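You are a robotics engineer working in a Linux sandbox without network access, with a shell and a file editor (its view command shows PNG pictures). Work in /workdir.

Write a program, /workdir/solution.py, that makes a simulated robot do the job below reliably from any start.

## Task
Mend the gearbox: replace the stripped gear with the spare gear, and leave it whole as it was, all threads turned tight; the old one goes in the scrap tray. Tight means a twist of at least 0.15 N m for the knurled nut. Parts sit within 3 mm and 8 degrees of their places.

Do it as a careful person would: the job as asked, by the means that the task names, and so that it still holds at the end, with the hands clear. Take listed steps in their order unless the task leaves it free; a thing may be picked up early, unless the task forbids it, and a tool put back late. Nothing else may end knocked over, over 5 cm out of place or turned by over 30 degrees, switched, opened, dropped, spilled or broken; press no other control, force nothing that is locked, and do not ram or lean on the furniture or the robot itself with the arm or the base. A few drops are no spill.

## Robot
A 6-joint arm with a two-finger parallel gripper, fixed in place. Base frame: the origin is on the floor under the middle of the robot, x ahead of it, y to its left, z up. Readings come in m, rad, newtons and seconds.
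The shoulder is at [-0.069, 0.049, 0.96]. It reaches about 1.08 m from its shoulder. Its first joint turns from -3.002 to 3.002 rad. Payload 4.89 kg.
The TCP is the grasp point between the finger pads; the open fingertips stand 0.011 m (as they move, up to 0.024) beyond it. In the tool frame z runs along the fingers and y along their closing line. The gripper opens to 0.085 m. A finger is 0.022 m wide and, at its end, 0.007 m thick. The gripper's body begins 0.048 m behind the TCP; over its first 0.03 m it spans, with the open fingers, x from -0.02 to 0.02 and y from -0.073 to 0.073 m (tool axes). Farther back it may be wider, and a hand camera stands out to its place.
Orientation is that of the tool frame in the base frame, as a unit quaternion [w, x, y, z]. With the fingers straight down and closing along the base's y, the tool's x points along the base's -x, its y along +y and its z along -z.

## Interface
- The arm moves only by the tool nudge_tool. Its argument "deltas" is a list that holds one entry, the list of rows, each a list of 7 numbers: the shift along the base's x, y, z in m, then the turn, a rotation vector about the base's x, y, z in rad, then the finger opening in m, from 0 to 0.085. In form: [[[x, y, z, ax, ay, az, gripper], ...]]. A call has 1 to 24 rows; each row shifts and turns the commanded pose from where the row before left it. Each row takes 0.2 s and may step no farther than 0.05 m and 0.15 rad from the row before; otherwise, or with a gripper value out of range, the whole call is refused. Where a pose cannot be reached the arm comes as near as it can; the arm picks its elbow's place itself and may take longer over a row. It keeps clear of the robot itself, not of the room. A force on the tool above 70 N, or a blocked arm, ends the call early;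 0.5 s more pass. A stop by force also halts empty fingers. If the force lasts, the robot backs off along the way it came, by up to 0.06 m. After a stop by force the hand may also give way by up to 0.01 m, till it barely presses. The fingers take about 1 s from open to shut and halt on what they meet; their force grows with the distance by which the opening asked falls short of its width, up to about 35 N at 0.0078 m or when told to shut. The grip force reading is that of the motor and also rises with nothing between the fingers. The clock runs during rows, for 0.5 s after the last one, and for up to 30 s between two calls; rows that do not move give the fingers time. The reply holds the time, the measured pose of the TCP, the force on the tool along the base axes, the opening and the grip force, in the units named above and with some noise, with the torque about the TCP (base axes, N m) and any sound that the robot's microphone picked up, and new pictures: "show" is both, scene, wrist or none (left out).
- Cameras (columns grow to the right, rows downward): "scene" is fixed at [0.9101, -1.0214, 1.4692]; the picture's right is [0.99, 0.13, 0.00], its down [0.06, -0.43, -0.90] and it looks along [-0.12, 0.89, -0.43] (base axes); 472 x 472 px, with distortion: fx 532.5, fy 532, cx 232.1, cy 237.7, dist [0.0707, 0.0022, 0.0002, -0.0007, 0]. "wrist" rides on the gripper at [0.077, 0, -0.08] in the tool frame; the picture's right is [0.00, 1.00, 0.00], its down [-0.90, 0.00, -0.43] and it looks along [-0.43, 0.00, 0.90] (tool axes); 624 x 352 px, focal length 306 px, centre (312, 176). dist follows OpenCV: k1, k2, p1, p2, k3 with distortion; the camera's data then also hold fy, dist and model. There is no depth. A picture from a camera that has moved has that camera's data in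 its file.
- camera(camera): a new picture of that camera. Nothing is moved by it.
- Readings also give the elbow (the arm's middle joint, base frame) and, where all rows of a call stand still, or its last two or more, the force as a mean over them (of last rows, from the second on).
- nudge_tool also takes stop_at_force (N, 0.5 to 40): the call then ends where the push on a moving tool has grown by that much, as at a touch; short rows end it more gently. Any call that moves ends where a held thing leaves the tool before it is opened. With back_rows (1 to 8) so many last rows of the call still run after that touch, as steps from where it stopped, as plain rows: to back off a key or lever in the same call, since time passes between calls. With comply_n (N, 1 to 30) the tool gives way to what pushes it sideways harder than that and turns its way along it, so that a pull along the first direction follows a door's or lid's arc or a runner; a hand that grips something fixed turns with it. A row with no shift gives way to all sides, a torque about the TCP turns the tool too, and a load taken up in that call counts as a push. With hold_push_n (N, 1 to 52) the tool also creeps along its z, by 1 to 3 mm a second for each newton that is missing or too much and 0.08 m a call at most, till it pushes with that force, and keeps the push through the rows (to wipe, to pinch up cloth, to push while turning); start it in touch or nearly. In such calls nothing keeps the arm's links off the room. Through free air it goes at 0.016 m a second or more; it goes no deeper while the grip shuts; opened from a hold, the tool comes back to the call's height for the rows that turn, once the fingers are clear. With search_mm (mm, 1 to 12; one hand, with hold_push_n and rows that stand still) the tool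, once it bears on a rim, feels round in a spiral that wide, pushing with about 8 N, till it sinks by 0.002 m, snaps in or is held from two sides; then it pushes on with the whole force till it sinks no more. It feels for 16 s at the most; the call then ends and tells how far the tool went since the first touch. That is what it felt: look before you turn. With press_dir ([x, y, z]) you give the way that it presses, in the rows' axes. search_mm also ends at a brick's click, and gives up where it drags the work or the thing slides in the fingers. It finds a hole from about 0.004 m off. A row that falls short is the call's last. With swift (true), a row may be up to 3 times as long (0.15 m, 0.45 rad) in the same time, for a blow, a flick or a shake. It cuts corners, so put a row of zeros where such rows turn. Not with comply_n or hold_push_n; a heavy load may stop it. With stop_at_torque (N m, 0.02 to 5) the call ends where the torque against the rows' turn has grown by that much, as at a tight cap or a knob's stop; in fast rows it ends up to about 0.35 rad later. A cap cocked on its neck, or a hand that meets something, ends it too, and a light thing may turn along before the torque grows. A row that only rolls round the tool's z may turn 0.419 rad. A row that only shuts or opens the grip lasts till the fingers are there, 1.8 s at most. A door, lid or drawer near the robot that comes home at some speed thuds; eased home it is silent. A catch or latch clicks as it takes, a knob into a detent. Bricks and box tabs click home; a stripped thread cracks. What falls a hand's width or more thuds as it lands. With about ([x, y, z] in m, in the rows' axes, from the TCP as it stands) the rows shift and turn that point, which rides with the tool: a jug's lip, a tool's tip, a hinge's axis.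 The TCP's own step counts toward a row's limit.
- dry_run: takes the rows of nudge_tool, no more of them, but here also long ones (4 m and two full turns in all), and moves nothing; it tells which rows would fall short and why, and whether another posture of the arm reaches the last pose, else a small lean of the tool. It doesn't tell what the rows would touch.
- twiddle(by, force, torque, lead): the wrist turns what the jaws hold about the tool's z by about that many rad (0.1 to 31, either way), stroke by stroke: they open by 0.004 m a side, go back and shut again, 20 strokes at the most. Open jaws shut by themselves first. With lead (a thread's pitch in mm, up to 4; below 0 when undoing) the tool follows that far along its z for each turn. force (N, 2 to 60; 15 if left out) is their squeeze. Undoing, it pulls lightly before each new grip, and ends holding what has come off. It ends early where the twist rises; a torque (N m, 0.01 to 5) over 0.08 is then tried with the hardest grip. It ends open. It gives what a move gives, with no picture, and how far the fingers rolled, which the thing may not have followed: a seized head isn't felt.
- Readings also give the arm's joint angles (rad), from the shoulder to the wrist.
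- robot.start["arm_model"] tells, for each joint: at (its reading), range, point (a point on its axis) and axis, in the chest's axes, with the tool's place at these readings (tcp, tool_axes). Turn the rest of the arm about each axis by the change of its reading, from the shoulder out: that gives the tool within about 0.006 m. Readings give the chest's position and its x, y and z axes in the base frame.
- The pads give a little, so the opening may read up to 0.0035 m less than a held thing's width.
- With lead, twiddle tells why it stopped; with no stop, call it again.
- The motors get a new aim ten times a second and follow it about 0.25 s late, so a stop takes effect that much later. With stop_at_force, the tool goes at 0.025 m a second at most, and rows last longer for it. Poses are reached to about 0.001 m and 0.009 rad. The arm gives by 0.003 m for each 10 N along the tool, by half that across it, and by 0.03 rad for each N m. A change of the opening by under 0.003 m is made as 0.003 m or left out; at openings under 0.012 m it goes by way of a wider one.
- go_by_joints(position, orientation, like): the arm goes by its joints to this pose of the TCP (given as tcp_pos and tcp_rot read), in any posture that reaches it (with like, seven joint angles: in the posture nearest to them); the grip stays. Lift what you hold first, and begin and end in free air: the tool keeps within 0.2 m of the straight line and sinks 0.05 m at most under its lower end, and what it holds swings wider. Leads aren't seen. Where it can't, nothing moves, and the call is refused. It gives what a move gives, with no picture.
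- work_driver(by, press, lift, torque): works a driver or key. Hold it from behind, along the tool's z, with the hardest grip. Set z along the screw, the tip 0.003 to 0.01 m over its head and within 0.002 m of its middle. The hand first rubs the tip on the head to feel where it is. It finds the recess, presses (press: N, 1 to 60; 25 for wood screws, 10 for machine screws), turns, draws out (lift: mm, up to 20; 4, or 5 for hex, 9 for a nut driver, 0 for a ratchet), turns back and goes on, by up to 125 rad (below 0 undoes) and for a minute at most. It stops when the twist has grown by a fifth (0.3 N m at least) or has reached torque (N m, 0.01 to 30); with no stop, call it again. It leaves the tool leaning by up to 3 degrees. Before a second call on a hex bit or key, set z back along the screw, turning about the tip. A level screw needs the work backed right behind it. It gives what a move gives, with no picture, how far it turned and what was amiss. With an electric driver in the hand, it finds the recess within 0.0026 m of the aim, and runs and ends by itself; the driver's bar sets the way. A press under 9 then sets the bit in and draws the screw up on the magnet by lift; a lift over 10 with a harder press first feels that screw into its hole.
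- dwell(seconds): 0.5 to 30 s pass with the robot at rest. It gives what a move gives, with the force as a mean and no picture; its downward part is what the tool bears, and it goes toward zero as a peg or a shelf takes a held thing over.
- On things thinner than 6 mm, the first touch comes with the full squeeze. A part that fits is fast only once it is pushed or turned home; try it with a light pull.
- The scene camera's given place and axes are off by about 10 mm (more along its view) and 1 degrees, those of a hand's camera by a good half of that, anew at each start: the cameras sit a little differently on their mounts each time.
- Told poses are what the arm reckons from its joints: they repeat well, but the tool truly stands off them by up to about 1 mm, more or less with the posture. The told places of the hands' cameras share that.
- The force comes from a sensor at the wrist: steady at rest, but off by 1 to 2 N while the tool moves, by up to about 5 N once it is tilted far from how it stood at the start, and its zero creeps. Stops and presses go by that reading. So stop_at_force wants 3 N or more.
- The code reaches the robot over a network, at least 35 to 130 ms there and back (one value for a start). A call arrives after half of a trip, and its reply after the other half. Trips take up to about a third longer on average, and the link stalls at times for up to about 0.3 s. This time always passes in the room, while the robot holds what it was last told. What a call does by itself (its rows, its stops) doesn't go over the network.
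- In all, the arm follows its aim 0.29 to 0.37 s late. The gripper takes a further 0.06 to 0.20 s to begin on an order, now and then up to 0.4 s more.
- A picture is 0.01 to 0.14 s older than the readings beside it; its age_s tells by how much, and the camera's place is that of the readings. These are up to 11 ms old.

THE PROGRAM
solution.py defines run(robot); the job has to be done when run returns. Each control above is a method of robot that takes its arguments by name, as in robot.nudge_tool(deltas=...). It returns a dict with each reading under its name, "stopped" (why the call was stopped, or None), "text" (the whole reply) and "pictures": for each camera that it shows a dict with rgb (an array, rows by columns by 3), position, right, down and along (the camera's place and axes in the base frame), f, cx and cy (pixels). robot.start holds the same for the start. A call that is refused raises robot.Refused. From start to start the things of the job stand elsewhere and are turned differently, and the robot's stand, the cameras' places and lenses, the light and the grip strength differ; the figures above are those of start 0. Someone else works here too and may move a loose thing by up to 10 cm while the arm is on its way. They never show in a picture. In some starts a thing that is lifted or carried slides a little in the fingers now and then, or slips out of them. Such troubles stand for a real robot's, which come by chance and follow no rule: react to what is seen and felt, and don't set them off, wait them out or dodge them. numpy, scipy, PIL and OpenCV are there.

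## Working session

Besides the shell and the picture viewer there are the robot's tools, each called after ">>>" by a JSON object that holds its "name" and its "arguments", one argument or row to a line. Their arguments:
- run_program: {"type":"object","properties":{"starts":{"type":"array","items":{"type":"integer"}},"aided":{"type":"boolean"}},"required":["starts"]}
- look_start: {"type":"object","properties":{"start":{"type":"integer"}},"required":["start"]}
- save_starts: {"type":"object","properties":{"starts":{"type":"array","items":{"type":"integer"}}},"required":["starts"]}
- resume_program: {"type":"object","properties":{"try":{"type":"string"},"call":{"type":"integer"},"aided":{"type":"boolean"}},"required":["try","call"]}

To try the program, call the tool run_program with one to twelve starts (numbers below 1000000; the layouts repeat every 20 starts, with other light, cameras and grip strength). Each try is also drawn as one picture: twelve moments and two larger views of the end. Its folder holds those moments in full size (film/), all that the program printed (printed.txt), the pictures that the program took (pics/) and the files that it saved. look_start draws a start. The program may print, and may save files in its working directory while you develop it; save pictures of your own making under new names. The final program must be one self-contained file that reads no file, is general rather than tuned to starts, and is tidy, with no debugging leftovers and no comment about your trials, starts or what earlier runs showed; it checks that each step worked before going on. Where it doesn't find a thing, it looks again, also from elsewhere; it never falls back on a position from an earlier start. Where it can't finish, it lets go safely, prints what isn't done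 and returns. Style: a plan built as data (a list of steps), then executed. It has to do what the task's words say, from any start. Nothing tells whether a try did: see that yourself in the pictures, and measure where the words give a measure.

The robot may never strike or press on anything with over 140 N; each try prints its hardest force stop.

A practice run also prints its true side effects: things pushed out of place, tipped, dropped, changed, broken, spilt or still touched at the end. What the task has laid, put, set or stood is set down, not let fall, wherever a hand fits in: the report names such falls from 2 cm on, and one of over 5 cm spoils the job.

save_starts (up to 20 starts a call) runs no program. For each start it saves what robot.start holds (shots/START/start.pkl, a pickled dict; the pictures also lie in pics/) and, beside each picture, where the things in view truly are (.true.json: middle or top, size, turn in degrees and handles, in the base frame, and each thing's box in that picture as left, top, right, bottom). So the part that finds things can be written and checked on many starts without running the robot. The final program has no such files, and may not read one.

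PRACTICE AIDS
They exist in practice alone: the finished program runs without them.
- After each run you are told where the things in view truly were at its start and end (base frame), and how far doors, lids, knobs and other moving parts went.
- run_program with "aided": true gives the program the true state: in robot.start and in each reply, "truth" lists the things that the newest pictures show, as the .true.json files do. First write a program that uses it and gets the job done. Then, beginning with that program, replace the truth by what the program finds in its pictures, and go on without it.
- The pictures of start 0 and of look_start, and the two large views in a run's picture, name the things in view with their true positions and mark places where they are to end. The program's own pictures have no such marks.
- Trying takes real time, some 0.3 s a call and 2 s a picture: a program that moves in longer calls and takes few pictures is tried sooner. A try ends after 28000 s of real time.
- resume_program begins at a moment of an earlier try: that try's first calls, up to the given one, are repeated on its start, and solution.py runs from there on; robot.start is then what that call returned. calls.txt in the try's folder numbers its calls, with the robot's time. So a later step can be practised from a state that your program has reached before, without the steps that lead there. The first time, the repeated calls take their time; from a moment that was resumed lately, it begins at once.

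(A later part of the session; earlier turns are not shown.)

>>> {"name": "resume_program", "arguments": {
  "try": "028_start114",
  "call": 213,
  "aided": true
}}

```text
start 114: the program ran to its end; ended at 703 s after 795 calls; force stops 0; side effects: none; picture: runs/033_start114/film.png
truly, at the start (base frame, m): gearbox middle [0.731, 0.471, 0.789], turned -44.0 degrees; black gear middle [0.712, 0.489, 0.798], turned -44.0 degrees; metal gear middle [0.751, 0.452, 0.798], turned -44.0 degrees; spare gear middle [0.96, 0.376, 0.771], turned -45.0 degrees; gearbox bridge middle [0.731, 0.471, 0.815], turned -44.0 degrees; knurled nut middle [0.684, 0.516, 0.826], turned -44.0 degrees; knurled nut middle [0.779, 0.425, 0.826], turned -44.0 degrees; stripped gear middle [0.731, 0.471, 0.799], turned -44.0 degrees; scrap top [0.678, 0.697, 0.754], turned -69.0 degrees
truly, at the end (base frame, m): gearbox middle [0.731, 0.47, 0.789], turned -44.0 degrees; black gear middle [0.711, 0.489, 0.798], turned -44.0 degrees; metal gear middle [0.75, 0.452, 0.798], turned -44.0 degrees; spare gear middle [1.025, 0.449, 0.763], turned -90.0 degrees; gearbox bridge middle [0.761, 0.581, 0.754], turned -29.0 degrees; knurled nut middle [0.653, 0.572, 0.757], turned -63.0 degrees; knurled nut middle [0.824, 0.393, 0.757], turned -72.0 degrees; stripped gear middle [0.675, 0.693, 0.765], turned 45.0 degrees; scrap top [0.678, 0.697, 0.754], turned -69.0 degrees; spares block middle [0.96, 0.376, 0.761], turned -45.0 degrees; pliers middle [1.019, 0.479, 0.758], turned -27.0 degrees; lamp circuit board middle [0.916, 0.605, 0.761], turned -54.0 degrees; pin header offcut middle [0.839, 0.612, 0.751], turned -65.0 degrees; cross screwdriver middle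 [1.163, 0.329, 0.765], turned -56.0 degrees; blue wire offcut middle [1.139, 0.455, 0.751]; pin header offcut middle [0.992, 0.62, 0.751], turned 55.0 degrees
truly, parts that move: brass wool slides from 0 (shut) to 12 (open) mm: -0 at the start, -0 to -0 on the way, -0 at the end
Trying to put the spare gear on the axle: the fingers did not shut on it.
Trying to put the spare gear on the axle: the spare gear is out of reach.
Trying to put the spare gear on the axle: the spare gear is out of reach.
Trying to put the spare gear on the axle: the spare gear is out of reach.
Trying to put the spare gear on the axle: the spare gear is out of reach.
Trying to put the spare gear on the axle: the spare gear is out of reach.
Trying to put the spare gear on the axle: the spare gear is out of reach.
Trying to put the spare gear on the axle: the spare gear is out of reach.
False
times [683]
```

```bash
cd /workdir; ls; wc -l src/*.py; tail -60 runs/033_start114/dev.txt
```

```text
build.sh
dev.py
devhooks.py
ds.sh
ev.sh
lib_explore.py
mkresume.py
mont.py
old
pics
resume_x.py
runs
sabotage.py
shots
show.py
solution.py
src
start0
sub.py
t1.py
t10.py
t11.py
t12.py
t13.py
t14.py
t15.py
t16.py
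t17.py
t18.py
t19.py
t2.py
t20.py
t21.py
t22.py
t23.py
t24.py
t25.py
t26.py
t27.py
t28.py
t29.py
t3.py
t30.py
t31.py
t32.py
t33.py
t34.py
t35.py
t36.py
t37.py
t38.py
t4.py
t5.py
t6.py
t7.py
t8.py
t9.py
tmp
topview.py
   76 src/a_poses.py
  124 src/b_shapes.py
  101 src/c_things.py
  354 src/d_pictures.py
  139 src/e_arm.py
  639 src/f_job.py
   40 src/g_plan.py
 1473 total
[513.0]     travel<travel<look_from<look_round [851.6, 401.2, 949.8] q7 1.333 w 0.0705 gf 0.1 F [0.4, -0.3, -0.5] Tz 0.0 
[514.0]     picture<look<look_from<look_round [851.6, 401.0, 949.6] q7 1.332 w 0.0705 gf 0.1 F [0.5, -0.2, -0.5] Tz 0.0 
[514.0] LOOK 15 look_from<look_round<hunt<take 
[521.1]     travel<travel<look_from<look_round [870.8, 358.3, 948.6] q7 -1.124 w 0.0705 gf 0.0 F [-0.3, 0.5, -0.4] Tz -0.01 
[522.0]     picture<look<look_from<look_round [870.8, 358.4, 948.6] q7 -1.122 w 0.0705 gf 0.1 F [-0.5, 0.5, -0.2] Tz -0.02 
[522.0] LOOK 16 look_from<look_round<hunt<take 
[522.0]   DISCOVER spare gear at [1025.5, 449.5, 749.0] 1.16@25 1.15@23 1.14@19 -> [1024.4, 447.1, 762.1] 16.5s
[522.0] SETBACK the spare gear is out of reach
[542.2]     open<let_go<recover [870.8, 358.4, 948.6] q7 -1.122 w 0.0845 gf 0.1 F [-0.6, 0.7, -0.4] Tz -0.01 
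[543.2]     travel<travel<let_go<recover [870.8, 358.4, 948.6] q7 -1.122 w 0.0845 gf 0.1 F [-0.7, 0.7, -0.5] Tz -0.01 
[547.6]     travel<travel<look_from<look_round [859.4, 384.1, 949.3] q7 0.105 w 0.0705 gf 0.1 F [-0.6, -0.4, 0.0] Tz -0.01 
[548.5]     picture<look<look_from<look_round [859.4, 384.3, 949.2] q7 0.103 w 0.0705 gf 0.1 F [-0.8, -0.5, -0.5] Tz -0.01 
[548.5] LOOK 17 look_from<look_round<hunt<take 
[554.1]     travel<travel<look_from<look_round [852.6, 402.3, 948.8] q7 1.325 w 0.0705 gf 0.0 F [-0.5, -0.1, -0.8] Tz 0.0 
[555.0]     picture<look<look_from<look_round [852.7, 402.2, 948.9] q7 1.323 w 0.0705 gf 0.0 F [-1.0, 0.0, -1.0] Tz -0.01 
[555.0] LOOK 18 look_from<look_round<hunt<take 
[562.0]     travel<travel<look_from<look_round [870.4, 360.2, 948.6] q7 -1.122 w 0.0705 gf 0.0 F [-0.2, 0.8, -0.4] Tz -0.01 
[563.0]     picture<look<look_from<look_round [870.4, 360.4, 948.9] q7 -1.121 w 0.0705 gf 0.1 F [-0.1, 1.0, -0.3] Tz 0.0 
[563.0] LOOK 19 look_from<look_round<hunt<take 
[563.0]   DISCOVER spare gear at [1025.9, 451.5, 749.0] 1.17@22 1.17@21 1.16@20 -> [1024.3, 446.7, 761.8] 15.6s
[563.0] SETBACK the spare gear is out of reach
[581.8]     open<let_go<recover [870.4, 360.4, 948.9] q7 -1.121 w 0.0845 gf 0.1 F [0.1, 0.9, 0.0] Tz -0.01 
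[582.8]     travel<travel<let_go<recover [870.4, 360.4, 948.9] q7 -1.121 w 0.0845 gf 0.1 F [0.0, 0.9, -0.2] Tz -0.01 
[587.4]     travel<travel<look_from<look_round [859.1, 383.5, 949.2] q7 0.105 w 0.0705 gf 0.1 F [-0.5, 0.0, -0.6] Tz -0.02 
[588.3]     picture<look<look_from<look_round [859.1, 383.6, 948.9] q7 0.103 w 0.0705 gf 0.0 F [-0.4, 0.0, -0.5] Tz -0.03 
[588.3] LOOK 20 look_from<look_round<hunt<take 
[593.4]     travel<travel<look_from<look_round [852.4, 402.5, 949.5] q7 1.33 w 0.0705 gf 0.1 F [-0.5, 0.2, 0.1] Tz 0.02 
[594.3]     picture<look<look_from<look_round [852.4, 402.4, 949.6] q7 1.328 w 0.0705 gf 0.2 F [-0.5, 0.2, 0.0] Tz 0.02 
[594.3] LOOK 21 look_from<look_round<hunt<take 
[601.0]     travel<travel<look_from<look_round [870.6, 358.8, 948.5] q7 -1.124 w 0.0705 gf 0.2 F [-0.4, 0.3, -0.4] Tz -0.02 
[602.0]     picture<look<look_from<look_round [870.6, 358.8, 948.6] q7 -1.124 w 0.0705 gf 0.0 F [-0.8, 0.2, -0.5] Tz -0.01 
[602.0] LOOK 22 look_from<look_round<hunt<take 
[602.0]   DISCOVER spare gear at [1025.5, 450.6, 749.0] 1.16@19 1.16@20 1.16@20 -> [1024.3, 446.6, 761.6] 16.4s
[602.0] SETBACK the spare gear is out of reach
[621.7]     open<let_go<recover [870.6, 358.8, 948.6] q7 -1.124 w 0.0845 gf 0.0 F [-0.5, 0.1, -0.4] Tz -0.01 
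[622.7]     travel<travel<let_go<recover [870.6, 358.8, 948.6] q7 -1.124 w 0.0845 gf 0.1 F [-0.4, 0.3, -0.7] Tz -0.02 
[627.0]     travel<travel<look_from<look_round [859.3, 383.3, 949.2] q7 0.106 w 0.0705 gf 0.0 F [-0.2, 0.1, -0.6] Tz 0.0 
[628.0]     picture<look<look_from<look_round [859.3, 383.4, 949.1] q7 0.105 w 0.0705 gf 0.2 F [-0.2, 0.0, -0.9] Tz 0.0 
[628.0] LOOK 23 look_from<look_round<hunt<take 
[633.2]     travel<travel<look_from<look_round [852.0, 401.1, 948.8] q7 1.332 w 0.0705 gf 0.1 F [-0.2, -0.1, -1.1] Tz 0.0 
[634.1]     picture<look<look_from<look_round [852.0, 401.1, 948.7] q7 1.33 w 0.0705 gf 0.0 F [-0.4, -0.2, -1.2] Tz -0.01 
[634.1] LOOK 24 look_from<look_round<hunt<take 
[641.0]     travel<travel<look_from<look_round [870.7, 358.8, 949.4] q7 -1.126 w 0.0705 gf 0.1 F [-0.3, 0.0, -1.1] Tz -0.03 
[641.9]     picture<look<look_from<look_round [870.8, 358.7, 949.5] q7 -1.124 w 0.0705 gf 0.0 F [-0.4, 0.1, -1.2] Tz -0.02 
[641.9] LOOK 25 look_from<look_round<hunt<take 
[641.9]   DISCOVER spare gear at [1025.7, 449.9, 749.0] 1.16@19 1.16@22 1.16@20 -> [1025.5, 446.8, 760.7] 17.0s
[641.9] SETBACK the spare gear is out of reach
[662.4]     open<let_go<recover [870.7, 358.7, 949.5] q7 -1.124 w 0.0845 gf 0.0 F [-0.1, 0.2, -1.1] Tz -0.02 
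[663.4]     travel<travel<let_go<recover [870.7, 358.7, 949.5] q7 -1.124 w 0.0845 gf 0.0 F [-0.1, 0.4, -1.2] Tz -0.02 
[667.7]     travel<travel<look_from<look_round [860.6, 383.3, 948.9] q7 0.106 w 0.0705 gf 0.1 F [0.4, 0.0, -0.9] Tz -0.01 
[668.6]     picture<look<look_from<look_round [860.6, 383.2, 948.5] q7 0.105 w 0.0705 gf 0.0 F [0.4, 0.0, -0.8] Tz -0.01 
[668.6] LOOK 26 look_from<look_round<hunt<take 
[674.1]     travel<travel<look_from<look_round [853.3, 402.0, 948.9] q7 1.328 w 0.0705 gf 0.1 F [-0.1, -0.5, -0.8] Tz 0.0 
[675.0]     picture<look<look_from<look_round [853.4, 401.8, 948.9] q7 1.326 w 0.0705 gf 0.1 F [0.0, -0.6, -0.7] Tz 0.0 
[675.0] LOOK 27 look_from<look_round<hunt<take 
[681.8]     travel<travel<look_from<look_round [871.7, 359.1, 949.6] q7 -1.119 w 0.0705 gf 0.0 F [0.0, -0.1, -0.4] Tz -0.01 
[682.7]     picture<look<look_from<look_round [871.6, 359.1, 949.3] q7 -1.117 w 0.0705 gf 0.2 F [0.1, -0.2, -0.1] Tz -0.01 
[682.7] LOOK 28 look_from<look_round<hunt<take 
[682.7]   DISCOVER spare gear at [1026.9, 450.1, 749.0] 1.16@21 1.16@19 1.16@19 -> [1023.9, 446.6, 762.3] 18.2s
[682.7] SETBACK the spare gear is out of reach
```

```bash
cd /workdir; cat src/a_poses.py src/b_shapes.py src/c_things.py
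```

```text
"""Mend the gearbox: swap its stripped gear for the spare and screw it together again."""
import math
from dataclasses import dataclass, field, replace
from functools import cached_property
from itertools import product

import cv2
import numpy as np
from scipy import ndimage
from scipy.optimize import least_squares
from scipy.spatial.transform import Rotation

UP = np.array([0.0, 0.0, 1.0])
PI = math.pi


# ---------------------------------------------------------------------------- poses

def turn(yaw, pitch=0.0, roll=0.0):
    """Rotation matrix: roll about x, then pitch about y, then yaw about z."""
    return Rotation.from_euler('xyz', [roll, pitch, yaw]).as_matrix()


def heading(angle):
    return np.array([math.cos(angle), math.sin(angle), 0.0])


def bearing(way):
    return math.atan2(way[1], way[0])


def wrap(angle, period=2 * PI):
    return (angle + period / 2) % period - period / 2


def apart(a, b):
    """Distance between two points as seen from above."""
    return math.hypot(a[0] - b[0], a[1] - b[1])


def at_height(point, z):
    return np.array([point[0], point[1], z], float)


@dataclass
class Pose:
    p: np.ndarray
    R: np.ndarray

    def __call__(self, points):
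        return np.asarray(points, float) @ self.R.T + self.p

    def __matmul__(self, other):
        return Pose(self(other.p), self.R @ other.R)

    def inverse(self):
        return Pose(-self.R.T @ self.p, self.R.T)

    def moved(self, shift):
        return Pose(self.p + shift, self.R)

    def changed(self, six):
        """This pose shifted along and turned about its own axes."""
        return self @ Pose(np.array(six[:3], float), Rotation.from_rotvec(six[3:6]).as_matrix())

    @property
    def yaw(self):
        return math.atan2(-self.R[0, 1], self.R[1, 1])

    @property
    def tilt(self):
        return math.acos(np.clip(self.R[2, 2], -1, 1))


def level(p, yaw=0.0):
    return Pose(np.array(p, float), turn(yaw))
# --------------------------------------------------------------------------- shapes

# Weights of red, green and blue that rise across one kind of edge; ANY takes any change.
ANY, TO_LIGHT, TO_WOOD, TO_BLUE = (0, 0, 0), (0.4, 0.4, 0.2), (1.0, 0, -0.8), (-0.7, 0, 0.7)

# A point on an edge: the edge's direction, the faces that meet there, and how it looks.
EDGE = np.dtype([('at', float, 3), ('along', float, 3), ('face', float, 3), ('side', float, 3),
                 ('colour', float, 3), ('weight', float), ('bore', bool)])


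def edge(at, along, face, side, colour, weight, bore=False):
    points = np.zeros(len(at), EDGE)
    for name, value in zip(EDGE.names, (at, along, face, side, colour, weight, bore)):
        points[name] = value
    return points


def ring(middle, radius, face, colour, weight=1.0, bore=False):
    angles = np.linspace(0, 2 * PI, int(np.clip(radius / 0.0003, 16, 48)), endpoint=False)
    out = np.column_stack([np.cos(angles), np.sin(angles), 0 * angles])
    return edge(middle + radius * out, np.cross(UP, out), face * UP, out, colour, weight, bore)


@dataclass
class Solid:
    """A box, or an upright cylinder, in a thing's frame. With no weight it only hides things."""
    middle: np.ndarray
    half: np.ndarray
    colour: tuple = ANY
    weight: float = 1.0
    round: bool = False
    toothed: bool = False  # then its rim looks like an edge only from afar

    def entry(self, eye, rays, swell):
        """How many of its own lengths each ray goes from the eye until it meets the solid, swollen all round."""
        start, half, way = eye - self.middle, self.half + swell, rays.T + 1e-9
        ends = np.stack([(-half - start)[:, None] / way, (half - start)[:, None] / way])
        enters, leaves = ends.min(0).max(0), ends.max(0).min(0)
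        if self.round:
            a, b = way[0] ** 2 + way[1] ** 2, start[:2] @ way[:2]
            root = np.sqrt(np.maximum(b * b - a * (start[:2] @ start[:2] - half[0] ** 2), 0))
            enters, leaves = np.maximum(enters, (-b - root) / a), np.minimum(leaves, (root - b) / a)
        return np.where(np.maximum(enters, 0) < leaves, enters, np.inf)

    @cached_property
    def corners(self):
        """Points along its sharp edges."""
        if self.round:
            return np.concatenate([ring(self.middle + face * self.half * UP, self.half[0], face,
                                        self.colour, self.weight) for face in (1, -1)])
        parts, axes = [], np.eye(3)
        for along, first, second in ((0, 2, 1), (1, 2, 0), (2, 0, 1)):
            run = np.linspace(-0.86, 0.86, int(np.clip(self.half[along] / 0.002, 1, 24)))
            for face in (axes[first], -axes[first]):
                for side in (axes[second], -axes[second]):
                    at = self.middle + self.half * (face + side + np.outer(run, axes[along]))
                    parts.append(edge(at, axes[along], face, side, self.colour, self.weight))
        return np.concatenate(parts)

    def edges(self, eye):
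        """Its sharp edges and, if it is round, the lines where its wall turns away from the eye."""
        parts = [self.corners]
        if self.round:
            radius, towards = self.half[0], bearing(eye - self.middle)
            spread = math.acos(radius / max(apart(eye, self.middle), radius))
            for way in (towards - spread, towards + spread):
                out, forth = heading(way), heading(way + PI / 2)
                at = self.middle + radius * out + np.outer(np.linspace(-0.7, 0.7, 5), self.half * UP)
                parts.append(edge(at, UP, out + forth, out - forth, self.colour, self.weight))
        points = np.concatenate(parts)
        if self.toothed:
            points['weight'] *= min(eye @ eye / 0.45 ** 2, 1)
        return points


def slab(length, width, foot, top, x=0.0, y=0.0, **look):
    return Solid(np.array([x, y, (foot + top) / 2]), np.array([length, width, top - foot]) / 2, **look)


def rod(radius, foot, top, x=0.0, **look):
    return slab(2 * radius, 2 * radius, foot, top, x, round=True, **look)


@dataclass
class Shape:
    """What a thing looks like. Its frame has its origin in the middle of its underside."""
    solids: list
    bores: list = field(default_factory=list)  # each the middle of its mouth, its radius and its colour

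    def joined(self, other, place):
        return Shape(self.solids + [replace(solid, middle=solid.middle + place) for solid in other.solids],
                     self.bores + [(np.add(middle, place), *rest) for middle, *rest in other.bores])

    @cached_property
    def corners(self):
        return np.concatenate([solid.corners['at'] for solid in self.solids])

    @cached_property
    def mouths(self):
        return np.array([middle for middle, *_ in self.bores])

    def entry(self, eye, rays, swell):
        return np.min([solid.entry(eye, rays, swell) for solid in self.solids], 0)

    def outline(self, eye):
        """The points of its edges that show from the eye."""
        points = np.concatenate([solid.edges(eye) for solid in self.solids if solid.weight] +
                                [ring(middle, radius, 1, colour, bore=True) for middle, radius, colour in self.bores])
        face, side = (((eye - points['at']) * points[name]).sum(1) > 0 for name in ('face', 'side'))
        crease = face & side & points['colour'].any(1)
        points = points[points['bore'] | (face | side) & ~crease]
        return points[self.entry(eye, points['at'] - eye, -0.0002) > 1]


def fingers(opening):
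    """The two fingers and their links, in the hand's frame."""
    tip, out = 0.033 - math.sqrt(0.057 ** 2 - (opening / 2 - 0.0063) ** 2), opening / 2 + 0.0015
    return Shape([slab(width, thickness, tip + foot, tip + top, y=way * (out + thickness / 2)) for way in (1, -1)
                  for width, thickness, foot, top in ((0.022, 0.0075, 0, 0.039), (0.036, 0.038, 0.039, 0.09))])


PALM = Shape([slab(0.05, 0.08, 0.048, 0.08), slab(0.05, 0.08, 0.066, 0.11, x=-0.08),  # the second is the camera
              *(rod(0.056, foot, foot + 0.02) for foot in (0.08, 0.12, 0.16))])
SIGHT = np.linspace([-0.077, 0, 0.08], [-0.025, 0, 0.02], 15)
# --------------------------------------------------------------------------- things

BENCH = 0.75
WOOD = np.array([175.0, 113.0, 60.0])  # pictures are balanced so that the bench has this colour

# The gearbox, measured from the middle of its underside.
STUD, AXLE = 0.066, 0.027
GEAR_SEAT, BRIDGE_SEAT, NUT_SEAT = 0.038, 0.061, 0.069
AXLE_TOP, STUD_TOP, THREAD_TOP = 0.065, 0.078, 0.074
PITCH = 0.0008
BLOCK_TOP, TRAY_FLOOR = 0.01, 0.004


def wooden(r, g, b):
    return (g > 0.52 * r) & (g < 0.76 * r) & (b > 0.25 * g) & (b < 0.8 * g)


def glaring(r, g, b):
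    return (r > 170) & (g >= 0.76 * r) & (g < r) & (b > 0.6 * g) & (b < g)


def white(r, g, b):
    return (r > 130) & (b > 0.72 * r) & (b < 1.15 * r)


def blue(r, g, b):
    return (b > 1.3 * r) & (b > 1.1 * g) & (b > 70)


def red(r, g, b):
    return (r > 1.6 * g) & (b > 0.7 * g) & (r > 90)


def brass(r, g, b):
    yellow = b * r < g * (1.6 * g - 0.65 * r)
    gleam = (g > 0.9 * r) & (b < 0.9 * g) & (r > 200)
    return (yellow | gleam) & (g < 1.1 * r)


def brown(r, g, b):
    return (g > 0.5 * r) & (g < 0.85 * r) & (b < g)


def dusky(r, g, b):
    return brown(r, g, b) & (r < 0.8 * cv2.medianBlur(np.uint8(np.minimum(r, 255)), 101))


def whatever(r, g, b):
    return r >= 0


def grey(r, g, b):
    return (b > 0.8 * r) & (b < 1.3 * r)


@dataclass
class Kind:
    """How a kind of thing is known in a picture, and how it is held."""
    shape: Shape
    tint: callable
    marks: list  # points that show its tint
    period: float = 0.0  # the turn after which it looks the same; none if it is round
    sure: float = 0.17  # the least match with a picture that counts
    plain: float = 0.8  # the least resemblance that counts, for one that has fallen
    aslant: callable = None  # a more telling tint for one that lies on a slant
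    halfway: float = PI / 2  # a tilt at which it rests, between upside down and upright
    tips: float = 0.0  # the fingertips' height over its underside
    width: float = 0.0  # its width between the fingers
    bulk: Shape = None  # the room that it takes up, if its shape does not tell


def around(radius, z):
    return np.array([radius * heading(angle) + z * UP for angle in np.arange(6) * PI / 3])


CASING = Kind(Shape([slab(0.1699, 0.0958, 0.0045, 0.0072, colour=TO_WOOD),
                     slab(0.1498, 0.0555, 0.0335, 0.0376, colour=TO_WOOD),
                     slab(0.12, 0.045, 0.006, 0.034, weight=0),
                     *(rod(0.0023, BRIDGE_SEAT, STUD_TOP, x) for x in (STUD, -STUD)),
                     *(rod(0.005, GEAR_SEAT, BRIDGE_SEAT, x, weight=0) for x in (STUD, -STUD)),
                     *(rod(radius, GEAR_SEAT, top, x, weight=0) for x in (AXLE, -AXLE)
                       for radius, top in ((0.0195, 0.05), (0.008, 0.06)))]),
              grey, [(x, way * y, z) for x in (-0.055, 0.055) for way in (1, -1)
                     for y, z in ((0.022, 0.0376), (0.043, 0.0072))], PI, sure=0.18)
BRIDGE = Kind(Shape([slab(0.152, 0.026, 0, 0.008)],
                    [((x, 0, 0.008), 0.00205, TO_BLUE) for x in (-AXLE, 0, AXLE)] +
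                    [((x, 0, 0.008), 0.003, TO_BLUE) for x in (-STUD, STUD)]),
              blue, [(x, y, 0.008) for x in (-0.045, -0.02, 0.02, 0.045) for y in (-0.007, 0.007)], PI,
              sure=0.25, tips=0.0013, width=0.026)
NUT = Kind(Shape([rod(0.01185, 0.005, 0.015), rod(0.007, 0, 0.005)],
                 [((0, 0, z), 0.0026, TO_LIGHT) for z in (0.015, 0)]),
           brass, around(0.006, 0.011), plain=0.42, tips=0.002, width=0.0235)
SPARE_GEAR = Kind(Shape([rod(0.0195, 0.006, 0.0125, toothed=True), rod(0.0075, 0, 0.006, toothed=True),
                         rod(0.008, 0.0125, 0.022)], [((0, 0, z), 0.002, TO_LIGHT) for z in (0.022, 0)]),
                  white, around(0.013, 0.01), halfway=2.44, tips=0.014, width=0.0157)
STRIPPED_GEAR = replace(SPARE_GEAR, tint=brown, plain=0.33, aslant=dusky)
TRAY = Kind(Shape([slab(0.097, 0.097, 0.022, 0.024)]), red, around(0.035, 0.014), PI / 2, sure=0.25,
            bulk=Shape([slab(0.097, 0.097, 0, TRAY_FLOOR)] +
                       [slab(0.097, 0.004, 0, 0.024, y=side) for side in (0.047, -0.047)] +
                       [slab(0.004, 0.097, 0, 0.024, x=side) for side in (0.047, -0.047)]))
BLOCK = Shape([rod(0.037, 0, BLOCK_TOP)])
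```

```bash
cd /workdir; cat src/d_pictures.py src/e_arm.py
```

```text
# ------------------------------------------------------------------------- pictures

MOUNT_LOOSE = np.array([0.006] * 3 + [0.01] * 3)  # how far the hand's camera may sit from its told place


def grain_of(rgb):
    """For each pixel a complex number: how plain an edge is there, and twice its direction."""
    slope = (cv2.Scharr(rgb, -1, 1, 0) + 1j * cv2.Scharr(rgb, -1, 0, 1)) / 32
    doubled = (slope ** 2).mean(2) / ((np.abs(slope) ** 2).mean(2) + 25)
    return ndimage.gaussian_filter(doubled, 0.8)


class View:
    """A picture with its camera."""

    def __init__(self, picture, mount, gain):
        self.rgb = np.asarray(picture['rgb'], np.float32) * np.float32(gain)
        axes = np.column_stack([picture['right'], picture['down'], picture['along']])
        self.told = Pose(np.array(picture['position'], float), Rotation.from_matrix(axes).as_matrix())
        self.focus = np.array([picture['f'], picture.get('fy', picture['f'])])
        self.centre = np.array([picture['cx'], picture['cy']]) - 0.5
        self.size = np.array(self.rgb.shape[1::-1])
        self.depths, self.trust, self.tints = np.full(self.rgb.shape[:2], np.inf), np.ones(self.rgb.shape[:2]), {}
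        self.set_mount(mount)

    def set_mount(self, mount):
        """mount is the camera's offset from its told place."""
        self.camera = self.told.changed(mount)

    def project(self, points):
        local = (points - self.camera.p) @ self.camera.R
        return local[..., :2] / np.maximum(local[..., 2:], 1e-4) * self.focus + self.centre

    def rays(self):
        """For each pixel, the way in which it looks."""
        pixels = np.indices(self.size).T
        return np.dstack([(pixels - self.centre) / self.focus, np.ones(self.depths.shape)]) @ self.camera.R.T

    def screen(self, pose, shape):
        """Notes a thing that hides what lies behind it."""
        depths = shape.entry(pose.inverse()(self.camera.p), self.rays().reshape(-1, 3) @ pose.R, 0.001)
        self.depths = np.minimum(self.depths, depths.reshape(self.depths.shape))

    def in_sight(self, points):
        pixels, depths = self.project(points), (points - self.camera.p) @ self.camera.R[:, 2]
        return ((pixels >= 3) & (pixels <= self.size - 4)).all(-1) & (depths < self.sample(self.depths, points))

    def sample(self, layer, points):
        """What a layer of the picture's size holds where these points show."""
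        pixels = np.clip(np.rint(self.project(points)), 0, self.size - 1).astype(int)
        return layer[pixels[..., 1], pixels[..., 0]]

    def tinted(self, tint):
        if tint not in self.tints:
            self.tints[tint] = tint(*cv2.split(cv2.GaussianBlur(self.rgb, (0, 0), 0.8)))
        return self.tints[tint]

    @cached_property
    def grain(self):
        return grain_of(self.rgb)

    @cached_property
    def soft_grain(self):
        """The grain without fine things, such as a gear's teeth."""
        return grain_of(cv2.GaussianBlur(self.rgb, (0, 0), 1.6))

    def outline(self, shape, pose):
        """A thing's edge points in sight, their pixels, and the way out across them."""
        points = shape.outline(pose.inverse()(self.camera.p))
        points = points[self.in_sight(pose(points['at']))]
        pixels = self.project(pose(points['at']))
        way_out = np.where(points['bore'][:, None], 0, points['face']) + points['side']
        along, out = (self.project(pose(points['at'] + 1e-4 * way)) - pixels for way in (points['along'], way_out))
        across = along[:, ::-1] * [1, -1] / np.maximum(np.linalg.norm(along, axis=1, keepdims=True), 1e-9)
        return points, pixels, across * np.sign((across * out).sum(1, keepdims=True))


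def ranked(entries):
    """Pairs of a score and a pose, the highest score first."""
    return sorted(entries, key=lambda entry: -entry[0])


def grid(reach, cell):
    """Level shifts, a cell apart, that fill a square."""
    steps = np.arange(-math.ceil(reach / cell), math.ceil(reach / cell) + 1) * cell
    return np.stack(np.meshgrid(steps, steps, [0.0]), -1)[:, :, 0]


def likeness(view, kind, pose, shifts):
    """How well the picture's edges run along the thing's, for each of some small shifts of the pose."""
    points, _, across = view.outline(kind.shape, pose)
    weights = points['weight'] * (across @ [1, -1j]) ** 2
    return (view.sample(view.grain, pose(points['at']) + shifts[:, None]) @ weights).real / (np.abs(weights).sum() + 20)


def tint_share(view, kind, pose, shifts):
    """The share of a thing's marks in sight that show its tint, for each shift of the pose."""
    marks = pose(kind.marks) + shifts[:, None]
    seen = view.in_sight(marks)
    return (view.sample(view.tinted(kind.tint), marks) & seen).sum(1) / np.maximum(seen.sum(1), 2)


def resemblance(view, kind, pose, shifts):
    """As likeness, but fair to any way up: it sums up the edges, and adds how well the tint fills the silhouette."""
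    points, _, across = view.outline(kind.shape, pose)
    places, eye = pose(points['at']) + shifts[:, None], pose.inverse()(view.camera.p)
    grain = np.where(points['weight'] < 1, view.sample(view.soft_grain, places), view.sample(view.grain, places))
    edges = (grain * (across @ [1, -1j]) ** 2).real - 0.1

    out = np.cross(points['at'] - eye, points['along'])
    out *= (np.sign((out * (points['face'] + points['side'])).sum(1)) / np.linalg.norm(out, axis=1))[:, None]
    out *= 0.11 * kind.shape.solids[0].half[1]
    rim = np.isinf(kind.shape.entry(eye, points['at'] + out - eye, 0))
    inner, outer = (view.sample(view.tinted(kind.tint), places + way * out @ pose.R.T) for way in (-1, 1))

    evidence = edges / 100 + (rim & inner & ~outer) / (rim.sum() + 10)
    filled = np.clip(2 * tint_share(view, kind, pose, shifts) - 0.4, 0, 1)
    return filled * (view.sample(view.trust, places) * evidence).sum(1)


def scan(view, kind, guess, reach, sweep, shun=(), judge=likeness):
    """The poses, up to reach and sweep from the guess, at which the picture is most like the thing."""
    cell = 1.6 * np.linalg.norm(guess.p - view.camera.p) / view.focus[0]
    shifts = grid(reach, cell).reshape(-1, 3)
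    for place in shun:
        shifts = shifts[np.linalg.norm((guess.p + shifts - place)[:, :2], axis=1) > 0.018]
    if sweep > 0.2:
        blurred = cv2.blur(np.float32(view.tinted(kind.tint)), (9, 9))
        shifts = shifts[view.sample(blurred, guess(np.mean(kind.marks, 0)) + shifts) > 0.15]
        shifts = shifts[view.in_sight(guess(around(*np.max(kind.marks, 0)[::2])) + shifts[:, None]).all(1)]
        shifts = shifts[view.sample(view.tinted(wooden), guess(around(0.1, 0)) + shifts[:, None]).sum(1) >= 2]
    found = []
    for angle in np.linspace(-sweep, sweep, 2 * math.ceil(sweep * kind.shape.solids[0].half[0] / cell) + 1):
        pose = Pose(guess.p, turn(angle) @ guess.R)
        likely = shifts[tint_share(view, kind, pose, shifts) > 0.45]
        tiles = np.rint(likely / 0.04) @ [1, 1000, 0]
        for tile in np.unique(tiles):
            near = likely[tiles == tile]
            scores = judge(view, kind, pose.moved(near.mean(0)), near - near.mean(0))
            found.append((scores.max(), pose.moved(near[scores.argmax()])))
    best = []
    for _, pose in ranked(found):
        if len(best) < 3 and all(apart(pose.p, other.p) > 0.01 for other in best):
            best.append(pose)
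    return best


def trace(view, shape, pose, span):
    """Looks for each edge point within span pixels of where the pose puts it, and tells how plain it is."""
    points, pixels, across = view.outline(shape, pose)
    if not len(points):
        return points, pixels, across, np.zeros(0)
    steps = np.arange(-span - 0.75, span + 0.76, 0.25)
    lines = np.float32(pixels[:, None] + steps[None, :, None] * across[:, None])
    rgb = cv2.remap(view.rgb, lines, None, cv2.INTER_CUBIC, borderMode=cv2.BORDER_REPLICATE)
    change, steps = rgb[:, 4:] - rgb[:, :-4], steps[2:-2]
    rise = np.where(points['colour'].any(1, keepdims=True), (change * points['colour'][:, None]).sum(2),
                    np.linalg.norm(change, axis=2) / 1.7)
    peak = (rise[:, 1:-1] >= rise[:, :-2]) & (rise[:, 1:-1] >= rise[:, 2:])
    merit = np.where(peak, rise[:, 1:-1], 0) * np.exp(-0.5 * (steps[1:-1] / span) ** 2)
    best, rows = merit.argmax(1) + 1, np.arange(len(pixels))
    before, top, after = (rise[rows, best + i] for i in (-1, 0, 1))
    offset = steps[best] + 0.125 * (after - before) / np.maximum(2 * top - before - after, 1e-6)
    good = (merit.max(1) > 0) & (top > 4)
    return points, pixels + np.where(good, offset, 0)[:, None] * across, across, np.clip(top / 15, 0, 1) * good


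def fit(views, shape, guess, loose, mount=None):
    """Moves the guess until the shape lies on the pictures' edges.

    loose tells how far it may be off along and about its own axes. If the camera's mount is
    given, that is bettered too, in place. Gives the pose and the share of edges that agree.
    """
    loose = np.array(loose if mount is None else [*loose, *MOUNT_LOOSE], float)
    free, change = loose > 0, np.zeros(len(loose))

    def misses(x):
        change[free] = x
        pose, parts = guess.changed(change), []
        for view, (points, pixels, across, _) in zip(views, found):
            if mount is not None:
                view.set_mount(mount + change[6:])
            parts.append(((view.project(pose(points['at'])) - pixels) * across).sum(1))
        return np.concatenate(parts)

    for span in (3, 2, 1.5):
        found = [trace(view, shape, guess.changed(change), span) for view in views]
        weight, plain = np.hstack([(points['weight'], plain) for points, _, _, plain in found])
        best = least_squares(lambda x: np.concatenate([misses(x) * weight * plain, 0.5 * x / loose[free]]),
                             change[free], x_scale=loose[free], loss='cauchy', f_scale=span / 4, max_nfev=10)
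        agrees = (np.abs(misses(best.x)) < 0.9) & (plain > 0.3)
    if mount is not None:
        mount += change[6:]
    return guess.changed(change), weight[agrees].sum() / max(weight.sum(), 50)


def play(kind, height=0.0):
    """How far a thing that lies level may be off a scanned pose, as fit takes it."""
    return [0.003, 0.003, height, 0, 0, 0.03 * bool(kind.period)]


def rate(view, kind, pose, share):
    """How well a fitted pose matches a picture, in its edges and its colour."""
    still = np.zeros((1, 3))
    return share * likeness(view, kind, pose, still)[0] * min(1.3 * tint_share(view, kind, pose, still)[0], 1)


def locate(view, kind, guesses, reach, sweep=0.05, height=0.0, shun=()):
    """The thing's pose near one of the guesses and away from the places to shun, if it shows there."""
    best, found = kind.sure, None
    for guess in guesses:
        for rough in scan(view, kind, guess, reach, min(sweep, kind.period / 2), shun):
            pose, share = fit([view], kind.shape, rough, play(kind, height))
            match = rate(view, kind, pose, share)
            if match > best and abs(pose.p[2] - guess.p[2]) < 0.001 + 7 * height:
                best, found = match, pose
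    return found


def triangulate(views, kind, poses):
    """The pose of a thing that each of two pictures has shown at a guessed height."""
    top = kind.shape.mouths[0] * UP
    rays = [pose(top) - view.camera.p for view, pose in zip(views, poses)]
    base = views[1].camera.p - views[0].camera.p
    lengths = np.linalg.lstsq(np.column_stack([rays[0], -rays[1]]), base, rcond=None)[0]
    return fit(views, kind.shape, poses[1].moved((lengths[1] - 1) * rays[1]), play(kind, 0.003))


def tumbled(kind, middle):
    """Poses of a round part, each way up that it may rest and at several heights over the middle."""
    for tilt in np.radians([0, 18, 46, 90, 140, 162, 180]):
        for yaw in np.linspace(0, 2 * PI, int(24 * math.sin(tilt)) + 1, endpoint=False):
            for height in (0.011, 0.045, 0.075):
                yield Pose(middle + height * UP, turn(yaw, tilt)) @ level(-kind.shape.solids[0].middle)


def stretched(views, kind, middle):
    """Poses of a long part along the largest spaces that show its tint in the pictures."""
    places = middle + grid(0.15, 0.004)[:, :, None] + np.outer(np.arange(-0.03, 0.15, 0.004), UP)
    seen = np.array([view.in_sight(places) for view in views])
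    tinted = np.array([view.sample(view.tinted(kind.tint), places) for view in views])
    labels, _ = ndimage.label((tinted | ~seen).all(0) & (seen.sum(0) >= 2))
    sizes = np.bincount(labels.ravel())
    for cloud in [places[labels == label] for label in np.argsort(-sizes) if label and sizes[label] > 10][:2]:
        along = np.linalg.eigh(np.cov(cloud.T))[1][:, -1]
        for roll in np.radians([-68, -45, -22, 0, 22, 45, 68, 90]):
            attitude = turn(bearing(along), -math.asin(along[2]), roll)
            yield Pose(cloud.mean(0), attitude) @ level(-kind.shape.solids[0].middle)


def discover(views, kind, middle, bench_map, things):
    """Likely poses, each after its score, of a part that lies any way up near a point, and not in a known thing."""
    def lying(pose):
        return replace(kind, tint=kind.aslant) if kind.aslant and math.sin(pose.tilt) > 0.45 else kind

    def best_shifted(pose, shifts):
        inside = pose([solid.middle for solid in kind.shape.solids])[:, None] + shifts
        hovers = pose(kind.shape.corners)[:, 2].min() + shifts[:, 2] - middle[2]
        hovers = np.where(bench_map.at(open_bench, inside[0]), hovers, np.minimum(hovers, 0.004))
        scores = np.mean([resemblance(view, lying(pose), pose, shifts) for view in views], 0)
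        scores -= 50 * np.maximum(np.abs(hovers) - 0.0015, 0)
        scores -= (bench_map.at(tops, inside) > bench_map.cells(inside)[..., 2]).any(0)
        return scores.max(), pose.moved(shifts[scores.argmax()])

    open_bench, (tops, _) = bench_map.distances(~bench_map.bare) > 0.012, bench_map.relief(things)
    core, found = kind.shape.solids[0].middle, []
    for guess in stretched(views, kind, middle) if kind.period else tumbled(kind, middle):
        for pose in scan(views[0], lying(guess), guess, 0.03 if kind.period else 0.08, 0, judge=resemblance):
            found.append(best_shifted(pose, np.outer(np.linspace(-0.1, 0.1, 41), pose(core) - views[0].camera.p)))
    cube = 0.001 * np.array(list(product(range(-2, 3), repeat=3)))
    nudges = 0.0024 * np.vstack([0 * UP, np.eye(3), -np.eye(3)]) / kind.shape.solids[0].half[[1, 0, 0]]
    for count, step in ((20, 1), (15, 1), (10, 1), (10, 0.5), (5, 0.5), (3, 0.25)):
        found = [ranked(best_shifted(pose.changed([*core, *nudge]) @ level(-core), step * cube)
                        for nudge in step * nudges)[0] for _, pose in ranked(found)[:count]]
    return found


def hull_mask(corners, size):
    """A mask of that size, set within the corners' convex hull."""
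    hull = cv2.convexHull(np.int32(np.clip(np.rint(corners), -9999, 9999)))
    return cv2.fillConvexPoly(np.zeros(size, np.uint8), hull, 1) > 0


class BenchMap:
    """Where the pictures have shown the bench to be bare, and from that how much room there is over it."""
    CELL, LEVEL, HIGH = 0.003, 0.002, 0.15
    CLUTTER = 0.035  # the height allowed for things that are not known

    def __init__(self, middle):
        self.places = middle + grid(0.42, self.CELL)
        self.size = self.places.shape[:2]
        self.bare, self.pale = np.zeros((2, *self.size), bool)
        self.blocks = []  # the pose and shape of low things that may look like the bench

    def cells(self, points):
        return np.rint((points - self.places[0, 0]) / [self.CELL, self.CELL, self.LEVEL]).astype(int)

    def at(self, layer, points):
        """What a layer of the map's size holds under these points."""
        cells = np.clip(self.cells(points), 0, self.size[0] - 1)
        return layer[cells[..., 1], cells[..., 0]]

    def distances(self, mask):
        """How far each place is from the mask."""
        return self.CELL * cv2.distanceTransform(np.uint8(~mask), cv2.DIST_L2, 5)

    def note(self, view, things):
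        """Takes in a picture, but for what the known things, each a (pose, shape), hide in it."""
        hidden = np.any([hull_mask(view.project(pose(solid.corners['at'])), view.size[::-1])
                         for pose, shape in things + self.blocks for solid in shape.solids], 0)
        seen = view.in_sight(self.places) & ~view.sample(ndimage.binary_dilation(hidden, iterations=3), self.places)
        wood, light, glare = (view.sample(view.tinted(tint), self.places) for tint in (wooden, white, glaring))
        self.bare[seen & ~glare] = wood[seen & ~glare]
        self.pale[seen] = light[seen]

    def relief(self, things):
        """The level of the known things' tops, and where other things lie."""
        tops = np.full(self.size, -np.inf)
        for pose, shape in things:
            for solid in shape.solids:
                corners = self.cells(pose(solid.corners['at']))
                covered = hull_mask(corners[:, :2], self.size)
                tops[covered] = np.maximum(tops[covered], corners[:, 2].max())
        return tops, ~self.bare & (self.distances(tops > -np.inf) > 0.008)

    def discount(self, view, things):
        """Keeps what lay on the bench before from passing for something new in a picture."""
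        for thing in things + self.blocks:
            view.screen(*thing)
        patches, _ = ndimage.label(self.relief(things + self.blocks)[1], np.ones((3, 3)))
        rays, old = view.rays(), self.distances((patches > 0) & (np.bincount(patches.ravel())[patches] > 12)) < 0.01
        drop = self.places[0, 0, 2] + 0.004 - view.camera.p[2]
        view.trust[self.at(old, view.camera.p + rays * drop / np.minimum(rays[..., 2:], -0.01))] = 0.4
        view.trust[ndimage.morphological_gradient(np.uint8(np.isfinite(view.depths)), 7) > 0] = 0.4

    def room(self, things):
        """Gives a function that tells how far clouds of points keep clear of everything, sideways.

        Wide pale things, such as a stand with a leaflet, may be tall.
        """
        tops, strange = self.relief(things + self.blocks)
        strange = cv2.medianBlur(np.uint8(strange), 5)
        tall = cv2.morphologyEx(strange & self.pale, cv2.MORPH_OPEN, np.ones((8, 8)))
        for mask, berth, height in ((strange, 0.01, self.CLUTTER), (tall, 0.015, self.HIGH)):
            near = self.distances(mask > 0) < berth
            tops[near] = np.maximum(tops[near], height / self.LEVEL)
        gaps = np.array([self.distances(tops > level) - self.distances(tops <= level)
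                         for level in range(round(self.HIGH / self.LEVEL))]).T

        def clearance(clouds):
            cells = np.clip(self.cells(clouds), 0, np.array(gaps.shape) - 1)
            return gaps[cells[..., 0], cells[..., 1], cells[..., 2]].min(-1)

        return clearance
# ------------------------------------------------------------------------------ arm

TIP, FINGER = 0.0235, 0.011  # the fingertips' reach beyond the TCP in a grip, and half their width
WRIST = 0.242  # from the TCP up to the wrist's joints
FARTHEST = 1.08  # from the first axis
WIDE, EMPTY = 0.085, 0.006  # the fingers' widest opening, and one at which they hold no part
ROLL = 2.8  # how far the wrist may roll either way
STILL = np.zeros((1, 6))


class Setback(Exception):
    """Something did not work out; the step may be tried again."""


class Lost(Setback):
    """A part is gone, so that trying again is of no use."""


class Arm:
    """The arm. The hand's frame lies at the TCP, with z up the fingers and x away from the camera."""

    def __init__(self, robot):
        self.robot, self.opening, self.holding = robot, WIDE, False
        self.axis = np.array(robot.start['arm_model']['point'][0])
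        self.read(robot.start)

    def read(self, reply):
        w, x, y, z = reply['tcp_rot']
        self.hand = Pose(np.array(reply['tcp_pos']), Rotation.from_quat([x, y, z, w]).as_matrix() * [-1, 1, -1])
        self.swing, *_, self.roll = reply['joint angles']
        self.width, self.push, self.twist = reply['width'], reply['force'][2], reply['ft_torque'][2]
        if self.holding and (self.width < EMPTY or 'left the tool' in str(reply['stopped'])):
            self.holding = False
            raise Setback('it slipped out of the fingers')
        return reply

    def deltas(self, rows):
        """Rows as the robot takes them, rounded so that the roundings do not add up."""
        rounded = np.diff(np.cumsum(rows, 0).round(4), axis=0, prepend=0).round(4)
        return [[row + [min(round(self.opening, 4), WIDE)] for row in rounded.tolist()]]

    def send(self, rows, **guard):
        """Runs the rows and tells whether the guard ended them."""
        for first in range(0, len(rows), 24):
            stopped = self.read(self.robot.nudge_tool(deltas=self.deltas(rows[first:first + 24]), **guard))['stopped']
            if stopped and not guard:
                raise Setback(f'the arm was held up ({stopped})')
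            if stopped:
                return True
        return False

    def route(self, goals, step, spin=0.14):
        """Rows that lead in straight lines through the goals, with the wrist turning the way that it can."""
        def wound(pose, roll=0.0):
            near = self.swing - roll + wrap(bearing(pose.p) - bearing(self.hand.p))
            lean = Rotation.from_matrix(pose.R @ turn(-pose.yaw)).as_rotvec()
            return np.array([*pose.p, near + wrap(pose.yaw - near), *lean])

        stops, legs = [wound(self.hand, self.roll), *map(wound, goals)], []
        for start, end in zip(stops, stops[1:]):
            way = end - start
            count = math.ceil(max(np.linalg.norm(way[:3]) / step, np.linalg.norm(way[3:]) / spin, 1))
            line = np.linspace(start, end, count + 1)
            turns = Rotation.from_rotvec(line[:, 4:]) * Rotation.from_euler('z', line[:, 3:4])
            legs += [np.hstack([np.diff(line[:, :3], axis=0), (turns[1:] * turns[:-1].inv()).as_rotvec()]), STILL]
        return np.vstack(legs[:-1])

    def reaches(self, pose):
        """Whether the hand gets there with a little to spare."""
        rows = self.route([pose.moved(0.006 * heading(bearing(pose.p)))], 1.0, 1.0)
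        return 'would fall short' not in self.robot.dry_run(deltas=self.deltas(rows))

    def stretch(self, pose):
        """How far out the wrist is from the arm's first axis."""
        return np.linalg.norm((pose(WRIST * UP) - self.axis)[..., :2], axis=-1)

    def forearm(self, attitude, swing):
        """Points under the wrist's joints and the forearm's end, measured from the TCP."""
        left = heading(swing + PI / 2)
        back = np.cross(attitude[:, 2], left)
        back *= 0.1 / np.linalg.norm(back)
        joints = WRIST * attitude[:, 2] + np.array([0 * back, back, back - 0.127 * left])
        return (joints[:, None] + around(0.05, -0.05)).reshape(-1, 3)

    def drawn_in(self, pose):
        """The pose, or if that is too far away, one nearer to the robot."""
        for _ in range(30):
            if self.reaches(pose):
                return pose
            pose = pose.moved(-0.006 * heading(bearing(pose.p)))
        raise Setback('it is out of reach')

    def travel(self, goal, clear):
        """Goes to the goal, or to over it, without crossing anything below the height clear."""
        goals = [self.hand, goal] if self.hand.p[2] < clear - 0.003 else [goal]
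        goals = [self.drawn_in(pose.moved(max(clear - pose.p[2], 0) * UP)) for pose in goals]
        self.send(self.route(goals, 0.022 if self.holding else 0.04))

    def feel(self, goal, step=0.005, force=4):
        """Goes slowly towards the goal and tells whether it touched something on the way."""
        return self.send(self.route([goal], step, 0.05), stop_at_force=force)

    def settle(self, goal, within=0.0003):
        """Takes out what is left of the way to a pose close by, but keeps just over anything that it bears on."""
        free = self.push
        for _ in range(5):
            if self.push > free + 2.5:
                goal = Pose(at_height(goal.p, self.hand.p[2] + 0.0015), goal.R)
            off = goal.inverse() @ self.hand
            if apart(goal.p, self.hand.p) < within and abs(off.p[2]) < 2 * within and abs(off.yaw) < 25 * within:
                return
            self.send(self.route([goal], 0.005))

    def roll_by(self, angle, pitch=0.0, **guard):
        """Rolls the wrist, clockwise from above, and follows a thread of that pitch."""
        count = math.ceil(abs(angle) / 0.41 + 1e-6)
        down = -self.hand.R[:, 2]
        return self.send(np.tile(np.concatenate([down * pitch / (2 * PI), down]) * angle / count, (count, 1)), **guard)

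    def open(self, opening):
        self.holding, self.opening = False, opening
        self.send(STILL)

    def shut(self, width):
        """Shuts the fingers on something of that width, or of any if none is given."""
        self.open(0.0)
        if self.width < EMPTY or width and abs(self.width - width) > 0.003:
            raise Setback('the fingers did not shut on it')
        self.holding = True

    def twiddle(self, **options):
        """Has the wrist work a nut by itself and tells why it stopped."""
        self.holding = False
        stopped = self.read(self.robot.twiddle(**options))['stopped']
        self.opening = self.width
        return str(stopped)

    def picture(self):
        return self.read(self.robot.nudge_tool(deltas=self.deltas(STILL), show='wrist'))['pictures']['wrist']
```

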